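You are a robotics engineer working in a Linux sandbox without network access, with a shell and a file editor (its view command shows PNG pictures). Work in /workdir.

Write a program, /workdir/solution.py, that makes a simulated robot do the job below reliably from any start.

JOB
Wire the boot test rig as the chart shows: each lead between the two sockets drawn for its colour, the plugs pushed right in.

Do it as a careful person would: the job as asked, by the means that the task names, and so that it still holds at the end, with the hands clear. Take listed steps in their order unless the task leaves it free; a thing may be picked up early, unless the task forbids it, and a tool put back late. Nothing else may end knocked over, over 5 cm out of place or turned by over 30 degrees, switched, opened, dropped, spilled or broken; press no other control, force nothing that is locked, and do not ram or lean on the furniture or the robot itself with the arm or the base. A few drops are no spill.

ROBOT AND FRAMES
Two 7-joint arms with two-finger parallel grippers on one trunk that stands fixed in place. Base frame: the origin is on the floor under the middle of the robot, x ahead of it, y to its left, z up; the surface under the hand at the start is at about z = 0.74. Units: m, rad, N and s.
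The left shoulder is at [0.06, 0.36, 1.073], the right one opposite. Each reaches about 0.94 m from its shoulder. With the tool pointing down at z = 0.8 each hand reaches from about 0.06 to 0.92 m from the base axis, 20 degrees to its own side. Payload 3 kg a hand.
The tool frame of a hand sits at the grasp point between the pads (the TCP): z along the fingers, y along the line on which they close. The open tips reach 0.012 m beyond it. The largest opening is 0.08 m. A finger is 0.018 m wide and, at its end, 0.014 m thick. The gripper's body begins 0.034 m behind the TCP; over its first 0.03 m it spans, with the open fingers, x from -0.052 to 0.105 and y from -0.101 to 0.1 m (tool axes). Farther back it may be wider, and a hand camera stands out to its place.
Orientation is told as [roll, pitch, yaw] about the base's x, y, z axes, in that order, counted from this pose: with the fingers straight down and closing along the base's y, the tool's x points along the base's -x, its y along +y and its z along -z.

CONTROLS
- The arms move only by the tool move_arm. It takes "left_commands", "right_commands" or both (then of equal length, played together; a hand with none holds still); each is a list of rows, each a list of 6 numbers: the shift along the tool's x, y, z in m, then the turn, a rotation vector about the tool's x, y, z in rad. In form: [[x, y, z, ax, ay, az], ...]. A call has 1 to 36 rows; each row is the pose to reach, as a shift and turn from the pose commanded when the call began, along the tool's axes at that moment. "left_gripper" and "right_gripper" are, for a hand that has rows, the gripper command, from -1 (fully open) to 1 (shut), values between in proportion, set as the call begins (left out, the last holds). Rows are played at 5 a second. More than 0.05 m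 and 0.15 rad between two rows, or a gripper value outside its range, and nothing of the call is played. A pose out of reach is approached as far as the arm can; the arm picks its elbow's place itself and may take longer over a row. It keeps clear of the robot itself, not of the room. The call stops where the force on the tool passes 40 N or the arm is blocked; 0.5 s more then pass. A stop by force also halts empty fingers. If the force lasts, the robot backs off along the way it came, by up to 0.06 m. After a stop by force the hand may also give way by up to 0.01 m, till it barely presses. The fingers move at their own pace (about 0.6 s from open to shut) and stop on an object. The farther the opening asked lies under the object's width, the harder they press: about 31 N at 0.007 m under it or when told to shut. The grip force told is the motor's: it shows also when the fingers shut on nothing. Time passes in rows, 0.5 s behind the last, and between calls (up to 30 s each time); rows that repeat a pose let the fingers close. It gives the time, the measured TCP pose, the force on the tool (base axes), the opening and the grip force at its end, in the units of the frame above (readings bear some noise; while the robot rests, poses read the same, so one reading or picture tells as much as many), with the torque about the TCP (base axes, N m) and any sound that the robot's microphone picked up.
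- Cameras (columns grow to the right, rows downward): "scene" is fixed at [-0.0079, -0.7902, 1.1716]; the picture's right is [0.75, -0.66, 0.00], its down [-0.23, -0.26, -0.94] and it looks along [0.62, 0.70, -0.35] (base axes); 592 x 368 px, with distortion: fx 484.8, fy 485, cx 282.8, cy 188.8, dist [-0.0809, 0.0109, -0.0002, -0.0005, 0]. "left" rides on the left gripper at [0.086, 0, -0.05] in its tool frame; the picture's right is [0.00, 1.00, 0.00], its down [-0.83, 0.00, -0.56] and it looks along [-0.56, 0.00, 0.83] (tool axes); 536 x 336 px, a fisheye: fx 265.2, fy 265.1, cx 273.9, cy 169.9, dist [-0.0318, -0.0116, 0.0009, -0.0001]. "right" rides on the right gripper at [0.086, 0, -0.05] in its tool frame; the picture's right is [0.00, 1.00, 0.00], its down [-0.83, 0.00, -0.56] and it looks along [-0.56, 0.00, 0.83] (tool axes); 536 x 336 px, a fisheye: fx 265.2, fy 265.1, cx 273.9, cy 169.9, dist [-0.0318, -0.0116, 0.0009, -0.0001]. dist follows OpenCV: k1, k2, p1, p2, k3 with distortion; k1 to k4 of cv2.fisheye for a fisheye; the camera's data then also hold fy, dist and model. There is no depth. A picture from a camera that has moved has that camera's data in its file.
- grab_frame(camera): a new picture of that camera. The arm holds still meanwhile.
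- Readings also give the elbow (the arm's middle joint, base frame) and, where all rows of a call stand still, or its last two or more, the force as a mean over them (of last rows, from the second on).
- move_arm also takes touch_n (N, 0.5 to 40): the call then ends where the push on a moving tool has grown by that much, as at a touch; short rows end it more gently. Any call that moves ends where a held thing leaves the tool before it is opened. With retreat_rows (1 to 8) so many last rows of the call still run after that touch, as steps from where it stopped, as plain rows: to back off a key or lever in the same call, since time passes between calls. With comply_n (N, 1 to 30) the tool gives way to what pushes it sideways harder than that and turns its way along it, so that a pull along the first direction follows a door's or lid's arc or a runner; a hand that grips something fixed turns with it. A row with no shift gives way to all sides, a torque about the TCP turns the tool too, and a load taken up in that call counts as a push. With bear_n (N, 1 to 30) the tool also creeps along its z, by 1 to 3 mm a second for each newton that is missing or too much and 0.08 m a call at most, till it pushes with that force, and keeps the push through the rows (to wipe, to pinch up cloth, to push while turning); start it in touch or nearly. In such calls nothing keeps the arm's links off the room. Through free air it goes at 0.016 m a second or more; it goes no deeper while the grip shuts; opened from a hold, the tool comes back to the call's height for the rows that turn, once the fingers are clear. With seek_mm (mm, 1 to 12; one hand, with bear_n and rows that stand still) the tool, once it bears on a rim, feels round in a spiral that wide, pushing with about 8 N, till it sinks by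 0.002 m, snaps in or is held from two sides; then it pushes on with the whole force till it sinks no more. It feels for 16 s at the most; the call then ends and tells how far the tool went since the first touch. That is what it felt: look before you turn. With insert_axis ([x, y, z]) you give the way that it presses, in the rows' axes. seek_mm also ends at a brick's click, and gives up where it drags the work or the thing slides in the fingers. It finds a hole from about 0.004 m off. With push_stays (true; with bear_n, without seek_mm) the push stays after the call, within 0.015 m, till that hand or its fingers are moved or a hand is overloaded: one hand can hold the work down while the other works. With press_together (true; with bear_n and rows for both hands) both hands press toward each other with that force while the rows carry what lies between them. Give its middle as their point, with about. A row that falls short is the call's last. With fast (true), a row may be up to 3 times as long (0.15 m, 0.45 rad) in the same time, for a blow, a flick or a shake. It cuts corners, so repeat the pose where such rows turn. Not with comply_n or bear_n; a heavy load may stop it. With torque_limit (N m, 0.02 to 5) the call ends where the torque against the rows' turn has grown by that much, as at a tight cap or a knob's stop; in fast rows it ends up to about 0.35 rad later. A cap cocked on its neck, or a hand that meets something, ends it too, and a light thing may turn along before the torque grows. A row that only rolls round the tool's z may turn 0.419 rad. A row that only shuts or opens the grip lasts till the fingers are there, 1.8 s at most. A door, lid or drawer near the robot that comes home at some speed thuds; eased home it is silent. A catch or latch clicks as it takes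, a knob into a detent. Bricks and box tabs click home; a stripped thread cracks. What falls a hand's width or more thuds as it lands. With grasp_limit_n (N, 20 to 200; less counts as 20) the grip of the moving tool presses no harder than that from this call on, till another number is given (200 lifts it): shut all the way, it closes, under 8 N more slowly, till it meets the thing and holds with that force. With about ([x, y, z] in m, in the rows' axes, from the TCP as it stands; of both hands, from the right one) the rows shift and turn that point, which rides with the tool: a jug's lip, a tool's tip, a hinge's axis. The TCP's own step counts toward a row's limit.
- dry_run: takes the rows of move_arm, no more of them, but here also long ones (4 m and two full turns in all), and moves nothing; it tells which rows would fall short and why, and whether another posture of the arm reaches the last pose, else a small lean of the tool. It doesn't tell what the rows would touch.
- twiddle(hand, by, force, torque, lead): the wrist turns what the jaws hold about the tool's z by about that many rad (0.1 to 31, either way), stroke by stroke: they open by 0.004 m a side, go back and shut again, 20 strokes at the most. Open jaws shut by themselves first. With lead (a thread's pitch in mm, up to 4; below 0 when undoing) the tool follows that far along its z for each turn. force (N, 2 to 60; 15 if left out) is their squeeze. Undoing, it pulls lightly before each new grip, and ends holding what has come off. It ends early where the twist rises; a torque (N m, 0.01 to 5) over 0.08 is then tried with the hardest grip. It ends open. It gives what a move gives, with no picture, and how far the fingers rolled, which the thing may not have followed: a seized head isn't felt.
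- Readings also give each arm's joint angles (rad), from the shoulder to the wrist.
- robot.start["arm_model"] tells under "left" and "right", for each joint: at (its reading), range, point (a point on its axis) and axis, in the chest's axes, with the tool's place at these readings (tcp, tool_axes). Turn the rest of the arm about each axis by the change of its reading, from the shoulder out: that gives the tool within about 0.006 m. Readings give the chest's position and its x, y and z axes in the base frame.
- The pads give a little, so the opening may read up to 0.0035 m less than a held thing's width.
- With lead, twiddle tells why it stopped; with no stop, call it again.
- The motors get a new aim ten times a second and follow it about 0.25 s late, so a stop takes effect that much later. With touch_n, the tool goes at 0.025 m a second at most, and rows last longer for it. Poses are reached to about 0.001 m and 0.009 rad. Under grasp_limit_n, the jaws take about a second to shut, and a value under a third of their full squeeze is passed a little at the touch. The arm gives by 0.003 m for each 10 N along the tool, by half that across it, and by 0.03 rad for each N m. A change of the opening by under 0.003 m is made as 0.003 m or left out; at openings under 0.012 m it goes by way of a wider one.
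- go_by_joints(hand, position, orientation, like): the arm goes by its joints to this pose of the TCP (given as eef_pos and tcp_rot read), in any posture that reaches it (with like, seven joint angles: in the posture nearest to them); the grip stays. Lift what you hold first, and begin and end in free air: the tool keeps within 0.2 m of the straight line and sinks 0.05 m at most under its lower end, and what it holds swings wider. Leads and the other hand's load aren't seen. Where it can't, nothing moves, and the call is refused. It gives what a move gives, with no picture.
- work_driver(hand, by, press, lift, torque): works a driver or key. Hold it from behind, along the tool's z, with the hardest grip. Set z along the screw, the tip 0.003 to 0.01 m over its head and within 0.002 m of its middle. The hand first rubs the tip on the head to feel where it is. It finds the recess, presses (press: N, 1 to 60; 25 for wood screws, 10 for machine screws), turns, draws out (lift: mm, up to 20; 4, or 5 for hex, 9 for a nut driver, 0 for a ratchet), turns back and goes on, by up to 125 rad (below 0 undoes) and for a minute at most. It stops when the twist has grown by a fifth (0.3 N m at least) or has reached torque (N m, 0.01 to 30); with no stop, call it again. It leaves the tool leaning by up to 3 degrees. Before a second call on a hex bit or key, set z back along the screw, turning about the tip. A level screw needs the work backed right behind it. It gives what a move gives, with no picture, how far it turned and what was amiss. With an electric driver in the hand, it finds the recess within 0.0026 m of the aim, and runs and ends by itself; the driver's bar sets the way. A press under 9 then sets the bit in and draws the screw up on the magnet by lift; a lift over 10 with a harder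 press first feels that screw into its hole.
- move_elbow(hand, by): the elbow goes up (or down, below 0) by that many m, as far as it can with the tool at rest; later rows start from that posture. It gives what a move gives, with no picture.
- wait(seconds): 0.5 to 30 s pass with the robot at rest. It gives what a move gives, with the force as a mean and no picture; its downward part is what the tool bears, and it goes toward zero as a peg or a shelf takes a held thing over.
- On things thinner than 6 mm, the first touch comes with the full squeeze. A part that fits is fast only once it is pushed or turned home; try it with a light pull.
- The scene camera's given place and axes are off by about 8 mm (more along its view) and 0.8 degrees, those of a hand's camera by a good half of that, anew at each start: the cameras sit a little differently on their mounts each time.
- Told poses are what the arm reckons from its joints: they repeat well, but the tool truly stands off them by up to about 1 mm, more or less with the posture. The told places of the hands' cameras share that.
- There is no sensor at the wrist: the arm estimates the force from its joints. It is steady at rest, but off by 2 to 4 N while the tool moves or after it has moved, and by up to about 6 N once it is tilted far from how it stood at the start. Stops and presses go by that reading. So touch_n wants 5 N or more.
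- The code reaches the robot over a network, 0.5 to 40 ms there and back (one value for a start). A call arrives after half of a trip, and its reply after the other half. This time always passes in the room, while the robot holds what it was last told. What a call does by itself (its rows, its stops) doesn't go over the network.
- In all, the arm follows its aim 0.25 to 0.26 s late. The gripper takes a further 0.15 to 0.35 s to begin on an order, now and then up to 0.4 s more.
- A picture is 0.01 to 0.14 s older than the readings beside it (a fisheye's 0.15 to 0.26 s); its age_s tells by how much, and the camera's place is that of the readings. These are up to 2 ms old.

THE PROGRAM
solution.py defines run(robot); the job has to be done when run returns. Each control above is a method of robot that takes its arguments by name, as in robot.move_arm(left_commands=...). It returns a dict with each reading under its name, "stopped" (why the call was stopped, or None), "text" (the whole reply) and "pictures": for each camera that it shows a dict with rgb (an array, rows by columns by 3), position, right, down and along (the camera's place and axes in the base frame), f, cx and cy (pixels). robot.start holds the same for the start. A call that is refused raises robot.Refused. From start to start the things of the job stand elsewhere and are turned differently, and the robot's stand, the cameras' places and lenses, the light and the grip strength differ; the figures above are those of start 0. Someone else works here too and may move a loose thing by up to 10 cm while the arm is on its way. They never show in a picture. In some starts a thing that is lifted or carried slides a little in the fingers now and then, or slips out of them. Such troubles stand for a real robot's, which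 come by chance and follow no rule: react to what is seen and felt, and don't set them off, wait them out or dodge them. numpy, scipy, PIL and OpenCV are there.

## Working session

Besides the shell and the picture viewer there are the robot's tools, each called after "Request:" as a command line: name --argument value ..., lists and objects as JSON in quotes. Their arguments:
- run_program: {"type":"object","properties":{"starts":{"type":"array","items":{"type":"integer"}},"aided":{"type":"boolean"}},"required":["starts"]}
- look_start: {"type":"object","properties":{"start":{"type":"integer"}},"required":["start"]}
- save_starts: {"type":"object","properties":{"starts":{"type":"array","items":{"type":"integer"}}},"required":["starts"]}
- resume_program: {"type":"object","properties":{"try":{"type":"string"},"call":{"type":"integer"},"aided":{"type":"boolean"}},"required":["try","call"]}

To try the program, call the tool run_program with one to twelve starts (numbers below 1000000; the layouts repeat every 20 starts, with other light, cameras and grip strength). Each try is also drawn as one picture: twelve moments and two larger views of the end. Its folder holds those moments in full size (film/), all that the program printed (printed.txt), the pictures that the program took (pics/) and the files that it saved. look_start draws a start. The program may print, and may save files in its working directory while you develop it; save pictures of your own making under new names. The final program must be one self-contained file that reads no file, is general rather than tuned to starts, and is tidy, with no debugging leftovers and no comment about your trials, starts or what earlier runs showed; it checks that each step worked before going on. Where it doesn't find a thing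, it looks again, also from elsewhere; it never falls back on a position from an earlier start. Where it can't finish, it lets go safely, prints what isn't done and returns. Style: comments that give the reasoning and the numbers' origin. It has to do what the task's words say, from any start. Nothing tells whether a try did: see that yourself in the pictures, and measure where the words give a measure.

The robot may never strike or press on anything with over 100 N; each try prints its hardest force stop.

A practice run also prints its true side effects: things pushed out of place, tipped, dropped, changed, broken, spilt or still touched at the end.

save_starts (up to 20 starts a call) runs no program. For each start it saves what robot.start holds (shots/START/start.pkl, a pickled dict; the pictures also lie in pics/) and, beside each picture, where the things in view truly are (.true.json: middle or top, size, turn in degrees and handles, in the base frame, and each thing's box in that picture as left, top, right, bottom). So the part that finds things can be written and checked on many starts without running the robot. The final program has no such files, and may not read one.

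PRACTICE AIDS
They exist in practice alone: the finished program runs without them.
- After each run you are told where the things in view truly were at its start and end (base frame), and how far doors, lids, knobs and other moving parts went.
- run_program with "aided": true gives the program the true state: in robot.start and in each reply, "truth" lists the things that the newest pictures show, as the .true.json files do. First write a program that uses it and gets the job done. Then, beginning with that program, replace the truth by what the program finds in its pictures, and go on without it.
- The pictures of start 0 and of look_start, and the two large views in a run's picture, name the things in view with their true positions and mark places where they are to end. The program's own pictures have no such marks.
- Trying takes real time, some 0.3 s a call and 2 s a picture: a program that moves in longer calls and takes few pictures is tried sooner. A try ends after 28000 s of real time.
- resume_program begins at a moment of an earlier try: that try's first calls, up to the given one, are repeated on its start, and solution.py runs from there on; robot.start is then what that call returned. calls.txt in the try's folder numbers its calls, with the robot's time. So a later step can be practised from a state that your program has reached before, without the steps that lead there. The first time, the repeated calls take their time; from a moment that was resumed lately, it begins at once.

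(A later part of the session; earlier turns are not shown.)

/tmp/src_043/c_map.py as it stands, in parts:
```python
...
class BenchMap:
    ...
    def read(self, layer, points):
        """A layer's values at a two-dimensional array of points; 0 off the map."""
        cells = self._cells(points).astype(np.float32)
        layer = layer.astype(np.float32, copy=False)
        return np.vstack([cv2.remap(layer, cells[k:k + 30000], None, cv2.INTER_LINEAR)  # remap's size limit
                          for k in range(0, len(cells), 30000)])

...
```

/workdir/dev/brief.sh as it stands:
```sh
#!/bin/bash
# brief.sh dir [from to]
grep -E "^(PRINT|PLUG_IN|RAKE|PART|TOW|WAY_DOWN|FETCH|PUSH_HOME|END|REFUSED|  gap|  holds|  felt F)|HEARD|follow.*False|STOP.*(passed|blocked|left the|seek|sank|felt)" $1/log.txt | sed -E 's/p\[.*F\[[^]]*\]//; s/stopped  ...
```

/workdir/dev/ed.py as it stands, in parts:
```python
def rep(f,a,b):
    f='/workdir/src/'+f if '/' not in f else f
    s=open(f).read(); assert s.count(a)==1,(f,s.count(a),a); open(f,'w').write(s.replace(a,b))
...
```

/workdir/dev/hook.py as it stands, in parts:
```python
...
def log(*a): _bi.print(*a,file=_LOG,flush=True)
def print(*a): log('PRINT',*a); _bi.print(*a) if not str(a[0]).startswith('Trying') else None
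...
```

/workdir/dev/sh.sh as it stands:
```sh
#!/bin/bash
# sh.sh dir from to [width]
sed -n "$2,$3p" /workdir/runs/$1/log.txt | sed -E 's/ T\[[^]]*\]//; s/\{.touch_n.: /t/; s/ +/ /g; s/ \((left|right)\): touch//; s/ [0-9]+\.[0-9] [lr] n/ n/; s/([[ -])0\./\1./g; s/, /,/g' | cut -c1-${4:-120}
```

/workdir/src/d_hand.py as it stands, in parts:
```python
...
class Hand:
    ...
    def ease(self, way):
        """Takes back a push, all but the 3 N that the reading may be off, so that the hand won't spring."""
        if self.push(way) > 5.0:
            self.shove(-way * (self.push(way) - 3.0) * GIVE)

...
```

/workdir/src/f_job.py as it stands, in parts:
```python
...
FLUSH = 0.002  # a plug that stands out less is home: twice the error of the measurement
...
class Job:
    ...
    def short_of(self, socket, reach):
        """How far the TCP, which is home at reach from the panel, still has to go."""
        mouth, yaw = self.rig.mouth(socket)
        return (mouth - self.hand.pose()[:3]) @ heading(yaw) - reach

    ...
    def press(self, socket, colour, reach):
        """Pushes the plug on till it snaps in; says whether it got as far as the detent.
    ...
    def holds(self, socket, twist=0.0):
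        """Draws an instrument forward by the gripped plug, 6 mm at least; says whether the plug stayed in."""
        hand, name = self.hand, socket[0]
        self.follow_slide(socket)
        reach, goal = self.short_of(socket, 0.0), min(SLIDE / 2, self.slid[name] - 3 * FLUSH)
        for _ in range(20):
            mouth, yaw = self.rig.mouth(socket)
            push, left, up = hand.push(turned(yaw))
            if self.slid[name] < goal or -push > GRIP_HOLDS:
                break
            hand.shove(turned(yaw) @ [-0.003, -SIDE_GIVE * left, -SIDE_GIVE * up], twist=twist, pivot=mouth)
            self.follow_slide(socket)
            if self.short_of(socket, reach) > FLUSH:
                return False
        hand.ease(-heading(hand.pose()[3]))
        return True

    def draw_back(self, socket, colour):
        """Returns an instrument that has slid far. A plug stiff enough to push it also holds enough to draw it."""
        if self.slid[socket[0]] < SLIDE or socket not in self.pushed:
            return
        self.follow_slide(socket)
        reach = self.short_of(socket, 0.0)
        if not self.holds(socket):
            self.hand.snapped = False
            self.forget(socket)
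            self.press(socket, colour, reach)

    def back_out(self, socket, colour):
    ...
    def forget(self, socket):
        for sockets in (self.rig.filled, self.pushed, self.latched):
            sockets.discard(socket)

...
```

```bash
cd /workdir && sed -n 1,310p src/b_rig.py
```

```text
# ----------------------------------------------------------------------------
# Pictures, and where the instruments stand.
# ----------------------------------------------------------------------------

class View:
    """A picture of a hand camera. mount is that camera's shift and turn from its told pose."""

    def __init__(self, picture, mount, opening):
        self.lens = picture
        self.rgb = picture["rgb"].astype(np.float32)
        self.mount = mount
        self.told_place = np.array(picture["position"], float)
        self.told_axes = np.array([picture[k] for k in ("right", "down", "along")], float)
        self.opening = opening
        self.mask = self.mask_for = None

    def place(self):
        return self.told_place + self.mount[:3] @ self.told_axes

    def local(self, points, mount):
        told = (points - self.told_place) @ self.told_axes.T
        return (told - mount[:3]) @ Rotation.from_rotvec(mount[3:]).as_matrix()

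    def pixels(self, points, mount=None):
        """The cv2.fisheye model."""
        local = self.local(points, self.mount if mount is None else mount)
        radius = np.hypot(local[..., 0], local[..., 1]) + 1e-12
        angle = np.arctan2(radius, local[..., 2])
        bent = angle * np.polyval([*self.lens["dist"][3::-1], 1.0], angle ** 2)
        focal = np.array([self.lens["f"], self.lens["fy"]])
        return local[..., :2] * (bent / radius)[..., None] * focal + [self.lens["cx"], self.lens["cy"]]

    def colours(self, grid):
        """The picture resampled at a two-dimensional grid of points."""
        return cv2.remap(self.rgb, self.pixels(grid).astype(np.float32), None, cv2.INTER_LINEAR)

    def print_at(self, grid, cell):
        """Dark on light detail up to 4 mm thick, rid of shadows; 0 where the grid is out of sight."""
        shade = cv2.GaussianBlur(np.log(self.colours(grid).min(2) + 8.0), (0, 0), 0.7)
        return np.tanh(4 * (shade - cv2.GaussianBlur(shade, (0, 0), 0.004 / cell))) * self.sees(grid)

    def sees(self, points):
        """Which of a two-dimensional grid of points are in the picture, and not behind the gripper."""
        clear = cv2.remap(self.clear_part(), self.pixels(points).astype(np.float32), None, cv2.INTER_NEAREST)
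        local = self.local(points, self.mount)
        return (clear > 0) & (local[..., 1] < 0.75 * local[..., 2])  # the gripper's body begins at 0.9

    def clear_part(self):
        """The picture's lit circle, whose radius is half its width, less the fingers."""
        if self.mask_for != tuple(self.mount):
            self.mask_for = tuple(self.mount)
            mask = np.zeros(self.rgb.shape[:2], np.uint8)
            cv2.circle(mask, (int(self.lens["cx"]), int(self.lens["cy"])), int(0.49 * mask.shape[1]), 1, -1)
            for finger in finger_points(self.opening):
                pixels = self.pixels(self.told_place + (finger - CAMERA) @ CAMERA_AXES.T @ self.told_axes)
                cv2.fillConvexPoly(mask, cv2.convexHull(pixels.astype(np.int32)), 0)
            self.mask = cv2.erode(mask, disc(5), borderValue=0)
        return self.mask


def mark_outside(mark, right, up):
    """The distance outside a mark's outline (below zero inside), from its middle's offsets."""
    if mark.round:
        return np.hypot(right, up) - mark.width / 2
    return np.maximum(abs(right) - mark.width / 2, abs(up) - mark.height / 2)


def peak_offset(before, peak, after):
    """Where the parabola through three samples has its top."""
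    return (before - after) / (2 * (before - 2 * peak + after) - 1e-9)


def panel_points(pose, level, right, up, out=0.0):
    """Points on or before a panel; pose is its middle's x and y and the heading into it."""
    right, up, out = np.broadcast_arrays(right, up, out)
    return np.stack([-out, -right, up], -1) @ turned(pose[2]).T + [pose[0], pose[1], level]


# The print of a panel, in cells of two sizes.
Face = namedtuple("Face", "clearness coarse fine")
COARSE, FINE = 0.002, 0.001


def face_grid(name, pose, level, cell, spare=0.0):
    """Points that cover a panel, and so much beside it."""
    case = CASES[name]
    half = int(case.width / 2 / cell) + int(round(spare / cell))
    right, up = np.meshgrid(np.arange(-half, half + 1) * cell, np.arange(0.004, case.height, cell))
    return panel_points(pose, level, right, up)


class Rig:
    """The three instruments, and which sockets hold a plug."""

    def __init__(self):
        self.poses = {}
        self.levels = {}  # the bench's height as last seen at each one: the arm's error changes with its posture
        self.faces = {}
        self.filled = set()

    def point(self, name, right, up, out=0.0):
        return panel_points(self.poses[name], self.levels.get(name, TABLE_Z), right, up, out)

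    def mouth(self, socket):
        """A socket's middle and the heading into it."""
        name, label = socket
        return self.point(name, CASES[name].marks[label].right, SOCKET_HEIGHT), self.poses[name][2]

    def midway(self, colour):
        """The point between a lead's two sockets."""
        return np.mean([self.mouth(socket)[0] for socket in CHART[colour]], axis=0)

    def front(self):
        """The middle of the row on the bench, and its mean heading."""
        x, y, yaw = np.mean(list(self.poses.values()), axis=0)
        return np.array([x, y, TABLE_Z]), yaw

    def nearest_heading(self, point):
        return min(self.poses.values(), key=lambda pose: np.linalg.norm(pose[:2] - point[:2]))[2]

    def search(self, view, name):
        """Slides a painted model of an instrument over the bench; says whether it fits anywhere."""
        case, cell, pad = CASES[name], 0.003, 50
        # Rows of samples across the panel, and one across the lid 4 cm behind it.
        levels = [(up, 0.0) for up in (0.026, SOCKET_HEIGHT, 0.046, 0.063, 0.073) if up < case.height - 0.004]
        levels.append((case.height, -0.04))
        rights = np.arange(-case.width / 2 + 0.005, case.width / 2 - 0.004, 0.005)
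        model = np.tile(LIGHT, (len(levels), len(rights), 1))
        for row, (up, _) in zip(model, levels):
            for mark in case.marks.values():
                inside = ramp(mark_outside(mark, rights - mark.right, up - mark.up), 0.003, -0.003)
                row += inside[:, None] * (np.array(mark.paint) - LIGHT)
        model[-1] = case.paint
        model -= model.mean()
        model = (model / np.linalg.norm(model)).astype(np.float32)

        camera = view.place()
        xs = camera[0] + np.arange(0.08 - pad * cell, 0.50 + pad * cell, cell)
        ys = camera[1] + np.arange(-0.45 - pad * cell, 0.45 + pad * cell, cell)
        plane = np.stack(np.meshgrid(xs, ys, [TABLE_Z], indexing="ij"), -1)[:, :, 0]
        layers = [view.colours(plane + up * UP) for up, _ in levels]
        sums = [np.dstack([layer.sum(2), (layer ** 2).sum(2)]) for layer in layers]
        rows, columns = len(xs) - 2 * pad, len(ys) - 2 * pad
        best, pose = 0.0, None
        for yaw in np.radians(np.arange(-36, 37, 4)):
            match = np.zeros((rows, columns), np.float32)
            moments = np.zeros((rows, columns, 2), np.float32)
            for layer, total, paints, (_, out) in zip(layers, sums, model, levels):
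                shifts = np.rint(panel_points((0, 0, yaw), 0, rights, 0, out) / cell).astype(int) + pad
                for (i, j, _), paint in zip(shifts, paints):
                    match += cv2.transform(layer[i:i + rows, j:j + columns], paint[None])
                    moments += total[i:i + rows, j:j + columns]
            spread = moments[..., 1] - moments[..., 0] ** 2 / model.size
            score = match / np.sqrt(spread + 25 * model.size)  # 5 grey levels of grain
            i, j = np.unravel_index(score.argmax(), score.shape)
            if score[i, j] > best:
                best, pose = score[i, j], np.array([xs[i + pad], ys[j + pad], yaw])
        if best > 0.7:
            self.poses[name] = pose
        return best > 0.7

    def sight_mark(self, view, name, mark, reach):
        """The pixel of a mark's middle, looked for within reach of its expected place, or None."""
        cell = 0.0005
        middle = self.point(name, mark.right, mark.up)
        ray = middle - view.place()
        distance = np.linalg.norm(ray)
        # Too small or too foreshortened marks are not measured.
        if distance > 0.5 or ray @ heading(self.poses[name][2]) < 0.35 * distance:
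            return None
        spare = int(reach / cell)
        half = [int((size / 2 + 0.0025) / cell) + spare for size in (mark.width, mark.height)]
        right, up = np.meshgrid(*[np.arange(-n, n + 1) * cell for n in half])
        grid = self.point(name, mark.right + right, mark.up + up)
        if not view.sees(grid[spare:-spare:4, spare:-spare:4]).all():
            return None
        # Every mark is dark in at least one colour channel, the panel in none.
        template = ramp(mark_outside(mark, right, up), -0.0006, 0.0006)[spare:-spare, spare:-spare]
        score = cv2.matchTemplate(view.colours(grid).min(2), template, cv2.TM_CCOEFF_NORMED)
        i, j = np.unravel_index(score.argmax(), score.shape)
        if score[i, j] < 0.75 or min(i, j) == 0 or max(i, j) == 2 * spare:
            return None
        right = (j - spare + peak_offset(*score[i, j - 1:j + 2])) * cell
        up = (i - spare + peak_offset(*score[i - 1:i + 2, j])) * cell
        return view.pixels(self.point(name, mark.right + right, mark.up + up))

    def sight_panel(self, view, name, reach):
        """Rows of (right, up, pixel column, pixel row) for the marks in sight."""
        sighted = [(mark, self.sight_mark(view, name, mark, reach)) for mark in CASES[name].marks.values()]
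        return np.array([(m.right, m.up, *pixel) for m, pixel in sighted if pixel is not None]).reshape(-1, 4)

    def calibrate(self, views, mount):
        """Fits one camera's mount and the instruments' poses to pictures from many sides.

        The told mount is some 5 mm off, more than a socket forgives. Returns the median miss in px.
        """
        names = list(self.poses)
        for reach in (0.014, 0.006, 0.003):
            seen = [(view, k, self.sight_panel(view, name, reach)) for view in views for k, name in enumerate(names)]
            seen = [entry for entry in seen if len(entry[2])]
            if sum(len(marks) for _, _, marks in seen) < 12:
                return np.inf
            start = np.r_[mount, np.ravel([self.poses[name] for name in names])]
            expected = np.r_[np.zeros(6), start[6:]]
            spread = np.r_[[0.005] * 3, [0.01] * 3, [0.02, 0.02, 0.1] * len(names)]

            def misses(x):
                pixels = [view.pixels(panel_points(x[6 + 3 * k:], TABLE_Z, *marks.T[:2]), x[:6]) - marks[:, 2:]
                          for view, k, marks in seen]
                return np.r_[np.concatenate(pixels).ravel(), 0.5 * (x - expected) / spread]

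            fit = least_squares(misses, start, loss="cauchy", f_scale=3.0 if reach > 0.01 else 0.7, x_scale=spread)
            mount[:] = fit.x[:6]
            self.poses.update(zip(names, fit.x[6:].reshape(-1, 3)))
        return np.median(abs(fit.fun[:-len(start)]))

    def learn_faces(self, views):
        """Keeps the clearest picture of each panel: its print stays in view when plugs hide the sockets."""
        for name, pose in self.poses.items():
            grid = face_grid(name, pose, TABLE_Z, 0.01)
            for view in views:
                area = cv2.contourArea(cv2.convexHull(view.pixels(grid).reshape(-1, 2).astype(np.float32)))
                clearness = area * view.sees(grid).mean() ** 4
                if name not in self.faces or clearness > self.faces[name].clearness:
                    self.faces[name] = Face(clearness, *[view.print_at(face_grid(name, pose, TABLE_Z, cell), cell)
                                                         for cell in (COARSE, FINE)])

    def follow(self, view, name, sliding=False):
        """Updates the pose of an instrument, which slides under a push or may be moved; says whether it was seen.

        In plain view a match gives 0.6 to 0.95, and a wrong place up to 0.35. While
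        it is being pushed, the hand hides most of the panel, but it can't have gone far.
        """
        pushed, near, far = (0.012, (-4, 0, 4), 0.28), (0.03, (-5, 0, 5), 0.45), (0.12, range(-25, 26, 5), 0.45)
        for reach, turns, least in [pushed] if sliding else [near, far]:
            starts = (self.poses[name], self._slide_face(view, name, reach, turns))
            likeness, pose, level = max((self._fit_face(view, name, start) for start in starts), key=lambda fit: fit[0])
            if likeness > least:
                self.poses[name], self.levels[name] = pose, level
                return True
        return False

    def _slide_face(self, view, name, reach, turns):
        """The pose within reach at which the panel's print fits best."""
        x, y, yaw = best_pose = self.poses[name]
        best = 0.0
        for way in yaw + np.radians(turns):
            for ahead in np.arange(-reach, reach + COARSE, 1.5 * COARSE):
                pose = np.r_[[x, y] + ahead * heading(way)[:2], way]
                strip = view.print_at(face_grid(name, pose, TABLE_Z, COARSE, reach), COARSE)
                score = cv2.matchTemplate(strip, self.faces[name].coarse, cv2.TM_CCORR)[0]
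                if score.max() > best:
                    right = (score.argmax() - len(score) // 2) * COARSE
                    best, best_pose = score.max(), np.r_[panel_points(pose, 0, right, 0)[:2], way]
        return best_pose

    def _fit_face(self, view, name, pose):
        """Refines a pose and the level under it; returns the correlation too."""
        face = self.faces[name].fine
        # The last step is along the line of sight, where only the print's size changes.
        sight = panel_points(pose, TABLE_Z, 0.0, SOCKET_HEIGHT) - view.place()
        steps = np.diag([0.001, 0.001, 0.02, 0.0])
        steps[3, [0, 1, 3]] = 0.004 * sight / np.linalg.norm(sight)
        start = np.r_[pose, TABLE_Z]

        def unlikeness(change):
            *place, level = start + change @ steps
            seen = view.print_at(face_grid(name, place, level, FINE), FINE)
            likeness = (seen * face).sum() / (np.linalg.norm(seen) * np.linalg.norm(face[seen != 0]) + 1e-9)
            return 0.003 * ((level - TABLE_Z) / 0.002) ** 2 - likeness * min(1.0, 3 * (seen != 0).mean())

        fit = minimize(unlikeness, np.zeros(4), method="Nelder-Mead",
                       options={"initial_simplex": np.vstack([np.zeros(4), np.eye(4)]), "xatol": 0.03, "fatol": 1e-3})
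        found = start + fit.x @ steps
        return -fit.fun, found[:3], found[3]

    def blocks(self):
        """Boxes (instrument, right from, to, out from, to, height) round cases, knobs and fitted plugs."""
        for name, case in CASES.items():
            yield name, -case.width / 2, case.width / 2, -CASE_DEPTH, 0.0, case.height
            if case.knob:
                yield name, case.knob[0] - 0.008, case.knob[0] + 0.008, 0.0, 0.013, case.knob[1] + 0.008
        for name, label in self.filled:
            right = CASES[name].marks[label].right
            yield name, right - 0.007, right + 0.007, 0.0, 0.038, SOCKET_HEIGHT + 0.005

    def clearance(self, points):
        """The least distance of these points from the blocks."""
        least = np.inf
        for name, right0, right1, out0, out1, height in self.blocks():
            ahead, left, up = ((points - self.point(name, 0.0, 0.0)) @ turned(self.poses[name][2])).T
            gaps = np.maximum([np.maximum(right0 + left, -left - right1),
                               np.maximum(out0 + ahead, -ahead - out1), up - height], 0.0)
            least = min(least, np.sqrt((gaps ** 2).sum(0).min()))
        return least

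    def hand_clearance(self, pose, opening):
        return self.clearance(pose[:3] + np.vstack([HAND_POINTS, *finger_points(opening)]) @ tool_axes(*pose[3:]).T)


def box_skin(x0, x1, half_y, z0, z1):
    points = lattice((x0, x1), (-half_y, half_y), (z0, z1), step=0.01)
    return points[np.isclose(points, [x0, -half_y, z1]).any(1) | np.isclose(points, [x1, half_y, z1]).any(1)]


HAND_POINTS = np.vstack([box_skin(*box) for box in HAND_BOXES])
```

```bash
cd /workdir && dev/sh.sh 043_start6006 596 700 110 | grep -v PIC
```

```text
 #379 n12 t6.0} p[.5753,-.2622,.7863] r[.0,-.44,-.25] F[-1.2,.3,.1] w0.0152 STOP 8
 #380 n4 p[.5724,-.2569,.7864] r[.0,-.44,-.25] F[-.7,-.7,.2] w0.0152 
 #381 n12 t6.0} p[.5781,-.2599,.7873] r[-.0,-.43,-.26] F[-1.2,-1.4,.2] w0.0152 STOP 10
 felt True [6.8 .9 1.8]
PRESS (dock USB) white .0163
 #382 n2 p[.5786,-.2603,.7874] r[-.0,-.43,-.26] F[-8.8,3.2,3.6] w0.0152 
 #383 n8 p[.5786,-.2602,.7876] r[-.01,-.43,-.26] F[-9.1,2.0,2.6] w0.0152 
 #384 n8 p[.5796,-.2606,.7875] r[-.01,-.43,-.26] F[-9.0,2.5,3.2] w0.0152 
 #385 n8 p[.5818,-.2618,.7871] r[-.0,-.43,-.26] F[-9.1,.7,1.3] w0.0152 
 #386 n8 p[.5853,-.263,.7869] r[-.0,-.43,-.26] F[-8.7,-1.4,-.7] w0.0152 
 #387 n8 p[.5877,-.2641,.7867] r[-.0,-.43,-.26] F[-9.2,-1.7,-1.0] w0.0152 
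 follow dock -> True .53 dz -.3
 #389 n8 p[.5884,-.2651,.7869] r[-.01,-.43,-.23] F[-9.2,-.3,-.5] w0.0152 
 #390 n8 p[.5901,-.2672,.7865] r[-.01,-.43,-.23] F[-9.9,-1.1,-.8] w0.0152 
 #391 n8 p[.5918,-.2692,.7864] r[-.01,-.43,-.23] F[-11.5,-2.4,-1.5] w0.0152 
 #392 n8 p[.5941,-.2713,.7862] r[-.01,-.43,-.23] F[-13.3,-2.3,-1.4] w0.0152 
 follow dock -> True .51 dz -.1
 #394 n8 p[.5964,-.2734,.7861] r[-.01,-.43,-.19] F[-13.8,-3.3,-1.6] w0.0152 
 #395 n8 p[.5996,-.2758,.7859] r[-.01,-.43,-.17] F[-13.3,-3.5,-1.2] w0.0152 
 follow dock -> True .52 dz .0
 #397 n8 p[.6021,-.2774,.7857] r[-.0,-.43,-.13] F[-13.6,-2.4,-1.2] w0.0152 
 #398 n8 p[.6057,-.2778,.7859] r[-.01,-.43,-.12] F[-12.0,-5.1,-1.7] w0.0152 
 follow dock -> True .51 dz -.1
 #400 n8 p[.6091,-.2795,.7857] r[-.01,-.43,-.08] F[-9.5,-3.6,-.3] w0.0152 
 follow dock -> True .51 dz -.4
 #402 n8 p[.612,-.2806,.786] r[-.01,-.43,-.04] F[-11.3,-4.1,-1.3] w0.0152 
 #403 n8 p[.6156,-.2813,.7856] r[-.01,-.43,-.03] F[-10.5,-4.0,-.6] w0.0152 
 follow dock -> True .50 dz .1
 #405 n8 p[.6173,-.2813,.7855] r[-.01,-.43,.02] F[-7.4,-5.2,-2.4] w0.0152 HEARD snap 
 #406 n2 p[.6173,-.2813,.7854] r[-.01,-.43,.02] F[-5.9,-5.4,-1.9] w0.0152 
 press -> True 
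 follow dock -> True .53 dz -.2
 follow dock -> True .53 dz -.2
 #409 n2 p[.6169,-.2808,.7854] r[-.01,-.44,.02] F[-1.5,-3.6,-.4] w0.0152 
 follow dock -> True .52 dz -.3
 #411 n2 p[.6163,-.2805,.7854] r[-.01,-.44,.02] F[2.3,-3.3,-2.7] w0.0152 
 follow dock -> True .52 dz -.1
 #413 n2 p[.6159,-.28,.7853] r[-.01,-.44,.02] F[7.2,-2.1,-.9] w0.0152 
 follow dock -> True .53 dz -.3
 #415 n2 p[.6141,-.2794,.7854] r[-.01,-.44,.02] F[7.7,.4,-.3] w0.0152 
 follow dock -> True .53 dz -.4
 #417 n2 p[.6114,-.2791,.7852] r[-.01,-.44,.03] F[8.8,1.7,-.1] w0.0152 
 follow dock -> True .53 dz -.3
 #419 n2 p[.6087,-.2789,.7853] r[-.01,-.44,.02] F[8.7,1.9,-.1] w0.0152 
 follow dock -> True .52 dz -.4
 #421 n2 p[.6057,-.2783,.7851] r[-.0,-.44,.03] F[8.9,2.6,.0] w0.0152 
 follow dock -> True .53 dz -.2
 #423 n2 p[.6029,-.278,.7852] r[-.01,-.44,.02] F[9.6,2.2,.3] w0.0152 
 follow dock -> True .53 dz -.1
 #425 n2 p[.6002,-.2771,.7854] r[-.01,-.44,.03] F[9.4,2.6,.2] w0.0152 
 follow dock -> True .53 dz -.5
 #427 n2 p[.5969,-.2768,.7852] r[-.01,-.44,.02] F[8.8,2.7,-.5] w0.0152 
 follow dock -> True .52 dz -.1
 #429 n2 p[.5934,-.2763,.7851] r[-.01,-.44,.03] F[7.3,3.7,1.0] w0.0152 
 follow dock -> True .52 dz -.2
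 #431 n2 p[.5901,-.2759,.7854] r[-.01,-.44,.03] F[8.7,1.5,-1.0] w0.0152 
 follow dock -> True .52 dz -.1
 #433 n2 p[.5885,-.2754,.7856] r[-.01,-.44,.03] F[9.4,1.9,.4] w0.0152 
 follow dock -> True .52 dz -.2
 #435 n2 p[.5848,-.2746,.7852] r[-.01,-.44,.02] F[8.6,1.7,-.8] w0.0152 
 follow dock -> True .50 dz -.2
 #437 n2 p[.5822,-.274,.785] r[-.01,-.44,.02] F[10.0,1.7,.5] w0.0152 
 follow dock -> True .52 dz .0
 #439 n2 p[.5788,-.2737,.7848] r[-.01,-.44,.02] F[8.1,.6,-.5] w0.0152 
 follow dock -> True .50 dz -.2
 #441 n2 p[.5762,-.2732,.7852] r[-.0,-.44,.02] F[8.8,1.4,-1.4] w0.0152 
 follow dock -> True .49 dz -.2
 holds (dock USB) -> False 
PRESS (dock USB) white .0172
 #443 n2 p[.5762,-.2732,.7852] r[-.0,-.44,.02] F[1.0,4.1,1.8] w0.0152 
 #444 n2 p[.5763,-.2734,.7853] r[-.0,-.44,.02] F[-3.4,4.6,.7] w0.0152 
 #445 n2 p[.5774,-.2748,.7851] r[-.0,-.43,.02] F[-6.3,2.2,.5] w0.0152 
 #446 n2 p[.5798,-.2767,.785] r[-.01,-.43,.02] F[-8.0,-.9,-1.1] w0.0152 
 follow dock -> True .50 dz -.5
 #448 n2 p[.582,-.2776,.7848] r[-.01,-.44,.04] F[-8.6,-1.9,-1.0] w0.0152 
 follow dock -> True .51 dz -.1
 #450 n8 p[.5852,-.2785,.7846] r[-.01,-.43,.03] F[-7.9,-3.5,-1.7] w0.0152 
```

```bash
cd /workdir && dev/sh.sh 043_start6006 745 905 110 | grep -v -E "PIC|follow"
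```

```text
 #484 n2 p[.6135,-.2742,.784] r[-.0,-.43,.11] F[-6.9,-6.4,-2.8] w0.0152 
 #485 n2 p[.6141,-.2743,.784] r[-.0,-.43,.11] F[-11.4,-4.7,-1.2] w0.0152 
 #486 n8 p[.6142,-.2743,.784] r[-.0,-.43,.11] F[-11.4,-4.7,-1.0] w0.0152 
 #487 n8 p[.6139,-.2726,.7839] r[.01,-.43,.1] F[-6.4,-6.5,-3.6] w0.0152 
 #488 n2 p[.614,-.2724,.7839] r[.01,-.43,.1] F[-11.5,-3.5,-.6] w0.0152 
 #489 n8 p[.614,-.2724,.7839] r[.01,-.43,.1] F[-11.4,-3.3,-.6] w0.0152 
 #490 n8 p[.6136,-.2706,.7841] r[.02,-.42,.09] F[-7.5,-6.2,-1.0] w0.0152 
 #491 n2 p[.6136,-.2706,.7842] r[.02,-.42,.09] F[-11.2,-5.5,-.8] w0.0152 
 #492 n8 p[.6136,-.2705,.7841] r[.03,-.42,.08] F[-6.8,-9.4,-2.1] w0.0152 
 #493 n2 p[.6137,-.2699,.7843] r[.03,-.42,.08] F[-13.8,-6.5,-1.1] w0.0152 
 #494 n8 p[.6137,-.2699,.7843] r[.03,-.42,.08] F[-11.3,-8.6,-1.6] w0.0152 
 #495 n8 p[.6138,-.2682,.7843] r[.04,-.42,.08] F[-10.4,-6.5,.4] w0.0152 
 #496 n8 p[.6136,-.2658,.7845] r[.06,-.42,.08] F[-8.7,-5.6,-2.2] w0.0152 
 #497 n8 p[.6129,-.2642,.7846] r[.07,-.42,.07] F[-7.7,-3.2,-1.9] w0.0152 
 #498 n2 p[.613,-.2642,.7846] r[.07,-.42,.07] F[-11.9,-5.2,-1.6] w0.0152 
 #499 n8 p[.613,-.2642,.7846] r[.07,-.42,.07] F[-8.8,-7.4,-2.9] w0.0152 
 #500 n8 p[.6127,-.2623,.7846] r[.09,-.43,.06] F[-7.9,-5.8,-2.1] w0.0152 
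 #501 n2 p[.6128,-.2613,.7846] r[.09,-.42,.06] F[-8.6,-6.6,-1.8] w0.0152 
 #502 n8 p[.6128,-.2613,.7846] r[.09,-.42,.06] F[-8.8,-6.4,-1.7] w0.0152 
 #503 n8 p[.6128,-.2598,.7847] r[.1,-.42,.05] F[-7.0,-5.4,-.9] w0.0152 
 #504 n2 p[.6131,-.2593,.7847] r[.1,-.42,.05] F[-10.0,-5.0,-1.3] w0.0152 
 #505 n8 p[.6131,-.2593,.7847] r[.1,-.42,.05] F[-9.1,-7.0,-2.4] w0.0152 
 #506 n8 p[.615,-.2566,.7845] r[.1,-.42,.05] F[-8.6,-5.0,-2.4] w0.0152 
 #508 n8 p[.615,-.2566,.7845] r[.1,-.42,.05] F[-8.4,-5.2,-1.6] w0.0152 
 #509 n8 p[.6141,-.2544,.7841] r[.11,-.42,.05] F[-4.4,-5.6,-4.7] w0.0152 
 #510 n2 p[.6151,-.2547,.7841] r[.12,-.42,.05] F[-7.9,-6.1,-1.1] w0.0152 
 #511 n8 p[.6151,-.2547,.7841] r[.12,-.42,.05] F[-7.8,-6.3,-1.5] w0.0152 
 #512 n8 p[.6149,-.2542,.7841] r[.12,-.41,.04] F[-2.1,-11.4,-3.2] w0.0152 
 #513 n2 p[.6148,-.2542,.7841] r[.12,-.42,.04] F[-4.3,-11.2,-2.8] w0.0152 
 #514 n2 p[.6148,-.2542,.7841] r[.12,-.42,.04] F[-4.2,-11.2,-3.1] w0.0152 
 #515 n2 p[.6149,-.2542,.7841] r[.12,-.42,.04] F[-8.5,-9.9,-3.0] w0.0152 
 #516 n8 p[.6141,-.2533,.7842] r[.14,-.42,.03] F[-4.5,-14.1,-3.9] w0.0152 
 #517 n2 p[.6141,-.2533,.7842] r[.14,-.42,.03] F[-6.5,-12.7,-3.7] w0.0152 
 #518 n2 p[.614,-.2532,.7842] r[.14,-.42,.03] F[-2.1,-12.6,-4.2] w0.0152 
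 press -> True 
 draw_back (dock USB) white -> None (0.0000 .0000 .0502)
 #519 n4 {'left_gripper': .3} p[.614,-.2534,.7841] r[.13,-.42,.04] F[-.4,1.0,.8] w0.0282 
 #520 n19 t8.0} p[.617,-.2478,.876] r[.02,-.43,.09] F[-1.3,.8,-.5] w0.0282 
WITHDRAW
 #521 n26 t8.0,'left_gripper': -1.0} p[.5771,-.2474,.9899] r[-.0,-.43,.1] F[-.7,1.5,.0] w0.08 
 #522 n8 {'left_gripper': -1.0} p[.5909,-.207,.8867] r[-.01,.09,.04] F[.7,1.0,.2] w0.08 
 plug_gap (dock USB) white -> -.0010 
 gap (dock USB) white -> -.0010 
PUSH_HOME (dock USB) white .0035
 #525 n7 {'left_gripper': .4} p[.5844,-.2557,.8744] r[.0,-.43,.03] F[-.4,.7,1.9] w0.0239 
 #526 n19 t10.0} p[.5845,-.2557,.7812] r[.0,-.44,.04] F[.7,-.7,.9] w0.0239 
 #527 n4 {'left_gripper': 1.0} p[.5845,-.2557,.781] r[.0,-.44,.04] F[.7,-.7,1.0] w0.0047 
PRESS (dock USB) white .0412
 #528 n2 p[.5849,-.2562,.7809] r[.0,-.44,.04] F[-5.7,-.4,1.2] w0.0047 
 #529 n2 p[.5862,-.2571,.7815] r[.0,-.43,.04] F[-9.0,-.7,.3] w0.0047 
 #530 n8 p[.5873,-.2573,.7811] r[-.0,-.43,.03] F[-14.0,.4,.5] w0.0047 
 #531 n8 p[.5876,-.2575,.7808] r[.0,-.42,.03] F[-22.0,3.7,1.3] w0.0047 
 #532 n8 p[.5879,-.2576,.7803] r[.0,-.43,.03] F[-27.9,5.5,1.3] w0.0047 
 #533 n8 p[.5897,-.257,.7802] r[-.0,-.42,.03] F[-26.9,1.2,-.2] w0.0053 
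 #534 n8 p[.5927,-.2566,.7794] r[.0,-.43,.03] F[-28.7,2.7,.1] w0.0059 
 #536 n8 p[.5937,-.2567,.7791] r[.0,-.42,.02] F[-30.8,.8,-.8] w0.0059 
 #537 n8 p[.5939,-.2568,.779] r[.0,-.42,.03] F[-33.1,3.2,.5] w0.0059 
 #539 n2 p[.5931,-.2554,.7801] r[-.0,-.43,.03] F[-9.5,-6.6,.1] w0.0062 
 press -> True 
 #540 n4 {'left_gripper': .4} p[.593,-.2555,.7801] r[-.0,-.43,.03] F[-1.2,.2,.2] w0.0242 
 #541 n19 t8.0} p[.5979,-.2522,.8771] r[.0,-.44,.03] F[.4,.1,-.6] w0.0242 
WITHDRAW
 #542 n25 t8.0,'left_gripper': -1.0} p[.5568,-.2521,.9896] r[-.0,-.44,.04] F[-.4,.2,.1] w0.0797 
 #543 n8 {'left_gripper': -1.0} p[.5932,-.207,.8869] r[.0,.09,.04] F[.1,.5,1.3] w0.0797 
 plug_gap (dock USB) white -> -.0015 
 gap (dock USB) white -> -.0015 
PUSH_HOME (dock USB) white .0035
 #546 n7 {'left_gripper': .4} p[.5866,-.259,.8744] r[.0,-.43,.06] F[-.8,1.4,.3] w0.0236 
 #547 n19 t10.0} p[.5872,-.2584,.7808] r[-.0,-.44,.06] F[-.9,.9,-.1] w0.0236 
 #548 n4 {'left_gripper': 1.0} p[.5871,-.2584,.7808] r[-.0,-.44,.06] F[-.8,1.1,-.2] w0.0047 
PRESS (dock USB) white .0412
 #549 n2 p[.5871,-.2591,.7802] r[-.0,-.44,.06] F[-8.9,4.8,.0] w0.0047 
 #550 n8 p[.5872,-.2591,.7799] r[.0,-.43,.06] F[-13.8,3.0,.4] w0.0047 
 #551 n8 p[.5873,-.2592,.7797] r[-.0,-.43,.06] F[-20.1,3.5,.5] w0.0047 
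 #552 n8 p[.5877,-.2593,.7794] r[.0,-.43,.05] F[-25.2,5.0,.2] w0.0047 
 #553 n8 p[.5899,-.2589,.7791] r[-.0,-.43,.05] F[-27.4,3.2,.5] w0.0053 
 #554 n8 p[.5921,-.258,.7787] r[.0,-.43,.05] F[-29.3,2.5,.8] w0.0056 
 #555 n8 p[.5936,-.2572,.7786] r[.0,-.43,.05] F[-31.7,5.2,.9] w0.0059 
 #557 n2 p[.5935,-.2565,.7792] r[.0,-.44,.05] F[-4.6,-4.0,1.0] w0.0059 
 press -> True 
 #558 n4 {'left_gripper': .4} p[.5934,-.2566,.7794] r[.0,-.44,.05] F[-.4,.9,.9] w0.0239 
 #559 n20 t8.0} p[.5965,-.2536,.8765] r[.0,-.44,.06] F[-1.6,1.2,-.9] w0.0239 
WITHDRAW
 #560 n26 t8.0,'left_gripper': -1.0} p[.5552,-.2541,.9907] r[-.0,-.44,.06] F[.6,1.1,-.8] w0.08 
 #561 n8 {'left_gripper': -1.0} p[.5927,-.2067,.8858] r[.0,.08,.04] F[.4,-.2,.6] w0.08 
 plug_gap (dock USB) white -> .0000 
 gap (dock USB) white -> .0000 
OVERVIEW
 #563 n9 {'left_gripper': -1.0} p[.4688,-.0722,1.026] r[.0,.17,.06] F[.2,.5,-.3] w0.08 
 #566 n9 {'left_gripper': .38} p[.6123,-.2551,.8756] r[.0,-.44,.05] F[.0,1.0,.3] w0.0248 
 #567 n19 t10.0} p[.6129,-.2553,.7842] r[.0,-.44,.05] F[-.4,.7,.8] w0.0248 
 #568 n4 {'left_gripper': 1.0} p[.6127,-.2555,.7843] r[.0,-.44,.05] F[-1.0,-.1,.9] w0.0152 
 #570 n8 p[.6124,-.2552,.7843] r[-.0,-.44,.06] F[5.3,-1.6,-.2] w0.0152 
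 #572 n8 p[.6107,-.2545,.7844] r[.0,-.44,.06] F[6.8,.5,.9] w0.0152 
 #574 n8 p[.6083,-.2538,.7841] r[.0,-.44,.06] F[6.8,2.7,.2] w0.0152 
 #576 n8 p[.6048,-.2535,.7844] r[.0,-.44,.06] F[5.6,3.9,.4] w0.0152 
 #578 n8 p[.6015,-.2528,.7844] r[.0,-.44,.06] F[6.5,.9,-.2] w0.0152 
 #580 n8 p[.5987,-.2524,.7843] r[.0,-.44,.06] F[4.5,4.3,.7] w0.0152 
 #582 n8 p[.5956,-.2522,.7844] r[.0,-.44,.06] F[8.1,1.2,.2] w0.0152 
 #584 n8 p[.5932,-.252,.7848] r[.0,-.44,.05] F[8.3,-.6,.7] w0.0152 
 #586 n8 p[.59,-.2516,.7846] r[.0,-.44,.05] F[8.0,1.5,-.7] w0.0152 
 #588 n8 p[.5876,-.2516,.7844] r[.0,-.44,.05] F[8.6,.2,.1] w0.0152 
 #590 n8 p[.5843,-.2512,.7844] r[-.0,-.44,.06] F[9.1,.4,.6] w0.0152 
 #592 n8 p[.5807,-.2506,.7845] r[-.0,-.44,.05] F[9.5,.8,.7] w0.0152 
 #594 n8 p[.5785,-.2502,.7846] r[-.0,-.44,.05] F[8.3,1.4,.8] w0.0152 
 #596 n8 p[.575,-.2498,.7848] r[.0,-.44,.05] F[8.2,.3,1.0] w0.0152 
 #598 n8 p[.5722,-.2491,.7848] r[-.0,-.44,.05] F[8.3,.4,.8] w0.0152 
 holds (dock USB) .0300 -> False 
 #600 n8 p[.5529,-.2463,.7848] r[.0,-.44,.05] F[8.2,2.1,-.3] w0.0152 
 #601 n4 p[.5328,-.2474,.7847] r[.0,-.44,.05] F[7.8,1.9,-.7] w0.0152 
LAY_DOWN [.494,-.238,.755,.054,.436]
```

```bash
cd /workdir && dev/brief.sh runs/043_start6010 1 60 | tail -22; n=$(grep -n "^  #493 " runs/043_start6010/log.txt | cut -d: -f1); dev/sh.sh 043_start6010 $((n-2)) $((n+60)) 110 | grep -v -E "PIC|follow" | head -44
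```

```text
  #396 896.2 r n36 {'touch_n': 8.0}  T[-0.34, -0.2, 0.09] w0.0 HEARD thud STOP 16 (right): the held 
WAY_DOWN 0.7547
! the right hand stopped:  16 (right hand): the held thing left the tool; the commanded pose is now 
TOW <white [0.329, -0.136] 79 s1.08 n46> neck} right 
PLUG_IN <white [0.404, -0.092] 19 s1.14 n29>  right (supply USB) +snap@1032.8
TOW <white [0.383, -0.18] 7 s1.09 n50> body right 
! a finger came down on something thicker than a cable
PLUG_IN <white [0.376, -0.214] -19 s1.14 n50>  right (dock USB)
  gap (dock USB) white -> 0.0055 
PUSH_HOME (dock USB) white 0.0055
  gap (dock USB) white -> 0.0050 
PUSH_HOME (dock USB) white 0.0050
  #566 1271.8 r n2   T[0.27, -0.09, 0.35] w0.0022  STOP 2 (right): LIMIT 51 N 
  gap (dock USB) white -> 0.0020 
  holds (dock USB) 0.0300 -> True 
  gap (dock USB) white -> 0.0025 
PUSH_HOME (dock USB) white 0.0035
  #600 1340.3 r n8   T[-0.35, -0.15, 0.2] w0.0022  STOP 8 (right): LIMIT 40 N 
  gap (dock USB) white -> 0.0045 
PUSH_HOME (dock USB) white 0.0045 +snap@1387.7
PRINT All eight plugs are home.
END sim 1432.8 calls 646 cpu 58
 #491 n15 t6.0} p[.5359,-.2945,.7878] r[-.0,-.44,-.27] F[-.6,-.9,.3] w0.0148 STOP 7
 #492 n3 p[.5322,-.2948,.7844] r[.0,-.44,-.27] F[-.7,.0,.4] w0.0148 
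 #493 n16 t6.0} p[.5376,-.2959,.7838] r[.0,-.44,-.27] F[-1.5,-.8,-1.4] w0.0148 STOP 8
 felt True [ 1.9 -.6 -2.1]
PRESS (dock USB) white .0211
 #494 n2 p[.5379,-.2961,.7839] r[.0,-.44,-.27] F[-7.4,.0,.0] w0.0148 
 #495 n2 p[.5389,-.2965,.7839] r[.0,-.43,-.27] F[-11.2,.7,.7] w0.0148 
 #496 n8 p[.539,-.2966,.7838] r[-.0,-.44,-.27] F[-8.9,1.0,3.1] w0.0148 
 #497 n8 p[.5412,-.2991,.7837] r[-.0,-.43,-.27] F[-8.6,1.0,.5] w0.0148 
 #498 n8 p[.5445,-.3004,.7833] r[-.0,-.43,-.27] F[-10.0,-1.6,.9] w0.0148 
 #499 n8 p[.5453,-.3017,.7834] r[-.0,-.43,-.27] F[-11.6,-2.3,-.9] w0.0148 
 #501 n8 p[.546,-.3041,.7832] r[-.0,-.43,-.23] F[-9.9,-1.5,-2.1] w0.0148 
 #502 n8 p[.5462,-.3046,.7834] r[-.0,-.43,-.23] F[-16.7,-.8,2.7] w0.0148 
 #503 n8 p[.5488,-.3067,.7835] r[-.01,-.42,-.23] F[-15.8,-4.6,1.2] w0.0148 
 #504 n8 p[.55,-.3078,.7836] r[-.01,-.43,-.23] F[-17.4,-2.0,.1] w0.0148 
 #505 n8 p[.5526,-.3104,.7833] r[-.01,-.42,-.23] F[-20.6,-5.4,-1.4] w0.0148 
 #507 n8 p[.5551,-.3136,.7835] r[-.01,-.43,-.2] F[-16.8,-5.2,.6] w0.0148 
 #508 n8 p[.5577,-.3161,.7835] r[-.01,-.42,-.17] F[-18.0,-5.9,-.7] w0.0148 
 #510 n8 p[.5609,-.3193,.7833] r[-.01,-.42,-.13] F[-17.0,-7.9,-.3] w0.0148 
 #511 n8 p[.5632,-.3205,.7835] r[-.01,-.42,-.12] F[-19.0,-6.7,.9] w0.0148 
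 #513 n8 p[.5639,-.3214,.7836] r[-.01,-.42,-.09] F[-23.0,-3.4,.9] w0.0148 
 #514 n8 p[.5654,-.3217,.7836] r[-.01,-.42,-.08] F[-30.4,-2.2,1.0] w0.0148 
 #515 n8 p[.5666,-.3219,.7836] r[-.01,-.42,-.08] F[-29.9,-1.3,3.1] w0.0148 
 #517 n2 p[.5665,-.3219,.7834] r[-.01,-.43,-.08] F[-2.8,-2.6,-3.9] w0.0148 
 press -> True 
 draw_back (dock USB) white -> None (0.0064 .0000 .0262)
 #518 n4 {'right_gripper': .3} p[.5665,-.322,.7834] r[-.01,-.43,-.08] F[-.9,.0,.5] w0.0278 
 #519 n19 t8.0} p[.567,-.3215,.8773] r[.0,-.44,-.09] F[-1.0,-.4,.8] w0.0278 
WITHDRAW
 #520 n25 t8.0,'right_gripper': -1.0} p[.5271,-.3218,.99] r[.0,-.44,-.09] F[-.5,-.4,1.1] w0.0799 
 #521 n8 {'right_gripper': -1.0} p[.5441,-.3699,.8869] r[-.0,.09,-.07] F[-.3,.8,-.3] w0.0799 
 plug_gap (dock USB) white -> .0055 
 gap (dock USB) white -> .0055 
PUSH_HOME (dock USB) white .0055
 #524 n7 {'right_gripper': .4} p[.5375,-.3203,.8759] r[.0,-.44,-.07] F[-.6,-1.8,.3] w0.0237 
 #525 n20 t10.0} p[.538,-.3198,.7797] r[.0,-.44,-.07] F[-.5,-2.3,.7] w0.0237 
 #526 n4 {'right_gripper': 1.0} p[.538,-.3199,.7797] r[.0,-.44,-.07] F[-.6,-2.5,.6] w0.0059 
PRESS (dock USB) white .0412
 #527 n2 p[.538,-.3202,.7794] r[.0,-.43,-.06] F[-9.8,-.3,.6] w0.0059 
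 #528 n8 p[.5383,-.3206,.7793] r[.0,-.43,-.07] F[-11.2,-.7,1.4] w0.0056 
 #529 n8 p[.5384,-.3207,.7794] r[.0,-.43,-.07] F[-12.0,.5,.5] w0.0056 
 #530 n8 p[.5387,-.3206,.7797] r[.0,-.43,-.07] F[-11.2,-.3,1.8] w0.0052 
 #531 n8 p[.5387,-.3207,.7799] r[-.0,-.43,-.06] F[-10.4,1.4,1.6] w0.0048 
 #532 n8 p[.5388,-.3207,.78] r[-.0,-.43,-.06] F[-12.4,.6,3.7] w0.0044 
```

```bash
cd /workdir && cat dev/res.py; python - <<'P'
import re,numpy as np
def show(d,a,b):
    print(d)
    for l in open(f'runs/{d}/log.txt'):
        m=re.match(r'\s+#(\d+) .* p(\[.*?\]) r(\[.*?\]) F(\[.*?\]) T(\[.*?\])',l)
        if m and a<=int(m[1])<=b:
            p,r,F,T=[np.array(eval(m[i])) for i in (2,3,4,5)]
            c,s=np.cos(r[2]),np.sin(r[2]); R=np.array([[c,-s,0],[s,c,0],[0,0,1]])
            F=F@R; T=T@R
            Tm=T-np.cross([0.025,0,-0.011],F)
            print(m[1],'yaw %.2f'%r[2],'F',np.round(F,0),'Tm',np.round(Tm,2),'snap' if 'snap' in l else '')
show('043_start6010',492,517); show('043_start6006',380,406)
P
```

```text
def _restore(robot,f):
    d=_pk.load(open(f,'rb')); job=Job(robot); job.rig.__dict__.update(d['rig']); job.rig.faces={n:Face(*f) for n,f in job.rig.faces.items()}
    job.hand=job.hands[d['cam']]; job.hand.mount[:]=d['mount']; return job
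def _resume(robot,f):
    import glob,os
    job=_restore(robot,f); job.home=set(job.rig.filled); job.pushed=set(job.rig.filled); job.latched=set(job.rig.filled)
    for s,h in job.hands.items(): h.mount[:]=_pk.load(open(sorted(glob.glob(os.path.dirname(f)+f'/s*_{s}_overview.pkl'))[0],'rb'))['mount']
    robot.start.setdefault('pictures',{}).setdefault('scene',{'position':[0,-.79,1.2]}); return job
def _fresh(robot,done,sides=('right','left')):
    robot.start.setdefault('pictures',{}).setdefault('scene',{'position':[0,-.79,1.2]}); job=Job(robot); job.hand=job.hands[sides[0]]
    for s in sides: job.calibrate(job.hands[s])
    for S in (job.rig.filled,job.home,job.pushed,job.latched): S.update(s for c in done for s in CHART[c])
    return job
043_start6010
492 yaw -0.27 F [-1. -0.  0.] Tm [ 0.04 -0.18  0.26] 
493 yaw -0.27 F [-1. -1. -1.] Tm [-0.11 -0.37  0.29] 
494 yaw -0.27 F [-7. -2.  0.] Tm [-0.09 -0.39  0.26] 
495 yaw -0.27 F [-11.  -2.   1.] Tm [-0.01 -0.31  0.29] 
496 yaw -0.27 F [-9. -1.  3.] Tm [-0.02 -0.09  0.25] 
497 yaw -0.27 F [-9. -1.  0.] Tm [-0.15 -0.14  0.17] 
498 yaw -0.27 F [-9. -4.  1.] Tm [-0.2  -0.15  0.05] 
499 yaw -0.27 F [-11.  -5.  -1.] Tm [-0.09  0.05  0.13] 
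501 yaw -0.23 F [-9. -4. -2.] Tm [-0.06 -0.08  0.05] 
502 yaw -0.23 F [-16.  -5.   3.] Tm [ 0.1  -0.13  0.17] 
503 yaw -0.23 F [-14.  -8.   1.] Tm [ 0.01 -0.07  0.34] 
504 yaw -0.23 F [-16.  -6.   0.] Tm [-0.11 -0.14 -0.04] 
505 yaw -0.23 F [-19. -10.  -1.] Tm [ 0.07 -0.23  0.32] 
507 yaw -0.20 F [-15.  -8.   1.] Tm [ 0.11 -0.05  0.09] 
508 yaw -0.17 F [-17.  -9.  -1.] Tm [-0.01 -0.01  0.28] 
510 yaw -0.13 F [-16. -10.  -0.] Tm [0.25 0.08 0.32] 
511 yaw -0.12 F [-18.  -9.   1.] Tm [ 0.1  -0.1   0.28] 
513 yaw -0.09 F [-23.  -5.   1.] Tm [ 0.01 -0.14  0.18] 
514 yaw -0.08 F [-30.  -5.   1.] Tm [-0.1  -0.32  0.04] 
515 yaw -0.08 F [-30.  -4.   3.] Tm [-0.17 -0.01  0.05] 
517 yaw -0.08 F [-3. -3. -4.] Tm [-0.25  0.01  0.07] 
043_start6006
380 yaw -0.25 F [-1. -1.  0.] Tm [-0.14  0.24 -0.07] 
381 yaw -0.26 F [-1. -2.  0.] Tm [-0.23  0.04 -0.02] 
382 yaw -0.26 F [-9.  1.  4.] Tm [-0.3   0.1  -0.03] 
383 yaw -0.26 F [-9. -0.  3.] Tm [-0.21  0.06 -0.1 ] 
384 yaw -0.26 F [-9.  0.  3.] Tm [-0.31  0.17 -0.07] 
385 yaw -0.26 F [-9. -2.  1.] Tm [-0.35  0.03  0.04] 
386 yaw -0.26 F [-8. -4. -1.] Tm [-0.41  0.01 -0.09] 
387 yaw -0.26 F [-8. -4. -1.] Tm [-0.09  0.05 -0.02] 
389 yaw -0.23 F [-9. -2. -0.] Tm [-0.2   0.1  -0.04] 
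390 yaw -0.23 F [-9. -3. -1.] Tm [-0.35  0.18  0.  ] 
391 yaw -0.23 F [-11.  -5.  -2.] Tm [-0.29  0.17 -0.11] 
392 yaw -0.23 F [-12.  -5.  -1.] Tm [-0.27  0.11 -0.05] 
394 yaw -0.19 F [-13.  -6.  -2.] Tm [-0.4   0.2   0.01] 
395 yaw -0.17 F [-13.  -6.  -1.] Tm [-0.36  0.1  -0.02] 
397 yaw -0.13 F [-13.  -4.  -1.] Tm [-0.43  0.05 -0.11] 
398 yaw -0.12 F [-11.  -6.  -2.] Tm [-0.23  0.1  -0.11] 
400 yaw -0.08 F [-9. -4. -0.] Tm [-0.31  0.14 -0.25] 
402 yaw -0.04 F [-11.  -5.  -1.] Tm [-0.37  0.07 -0.05] 
403 yaw -0.03 F [-10.  -4.  -1.] Tm [-0.29  0.08 -0.07] 
405 yaw 0.02 F [-8. -5. -2.] Tm [-0.18  0.13 -0.05] snap
406 yaw 0.02 F [-6. -5. -2.] Tm [-0.17  0.12 -0.04] 
```

```bash
cd /workdir && cat dev/ed.py; cp -r src /tmp/src_pre044 && python - <<'P'
exec(open('dev/ed.py').read())
rep('f_job.py','''            if self.short_of(socket, reach) > FLUSH:
                return False
        hand.ease(-heading''','''            if self.short_of(socket, reach) > FLUSH:
                return False
            reach += np.clip(self.short_of(socket, reach), 0.0, 0.0003)  # a loaded plug creeps in the pads
        hand.ease(-heading''')
rep('f_job.py','''            self.hand.snapped = False
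            self.forget(socket)
            self.press(socket, colour, reach)
''','''            self.hand.snapped = False
            self.press(socket, colour, reach)
''')
P
for d in 043_start6010:493 043_start6006:381 040_start5006:416; do r=${d%:*}; c=${d#*:}; awk -v c=$c '/PIC/{p=$3} $1=="#"c{print FILENAME,p,$3; f=1} f&&/^PRESS/{print; exit}' runs/$r/log.txt; done; ls runs/040_start5006 | head -3
```

```text
def rep(f,a,b):
    f='/workdir/src/'+f if '/' not in f else f
    s=open(f).read(); assert s.count(a)==1,(f,s.count(a),a); open(f,'w').write(s.replace(a,b))
def between(f,a,b,new):
    f='/workdir/src/'+f if '/' not in f else f
    s=open(f).read(); i=s.index(a); j=s.index(b,i+1) if b else len(s); open(f,'w').write(s[:i]+new+s[j:])
runs/043_start6010/log.txt s091_right_insert r
PRESS (dock USB) white 0.0211
runs/043_start6006/log.txt s072_left_insert l
PRESS (dock USB) white 0.0163
runs/040_start5006/log.txt s073_right_insert r
PRESS (dock USB) white 0.0194
calls.txt
film
film.png
```

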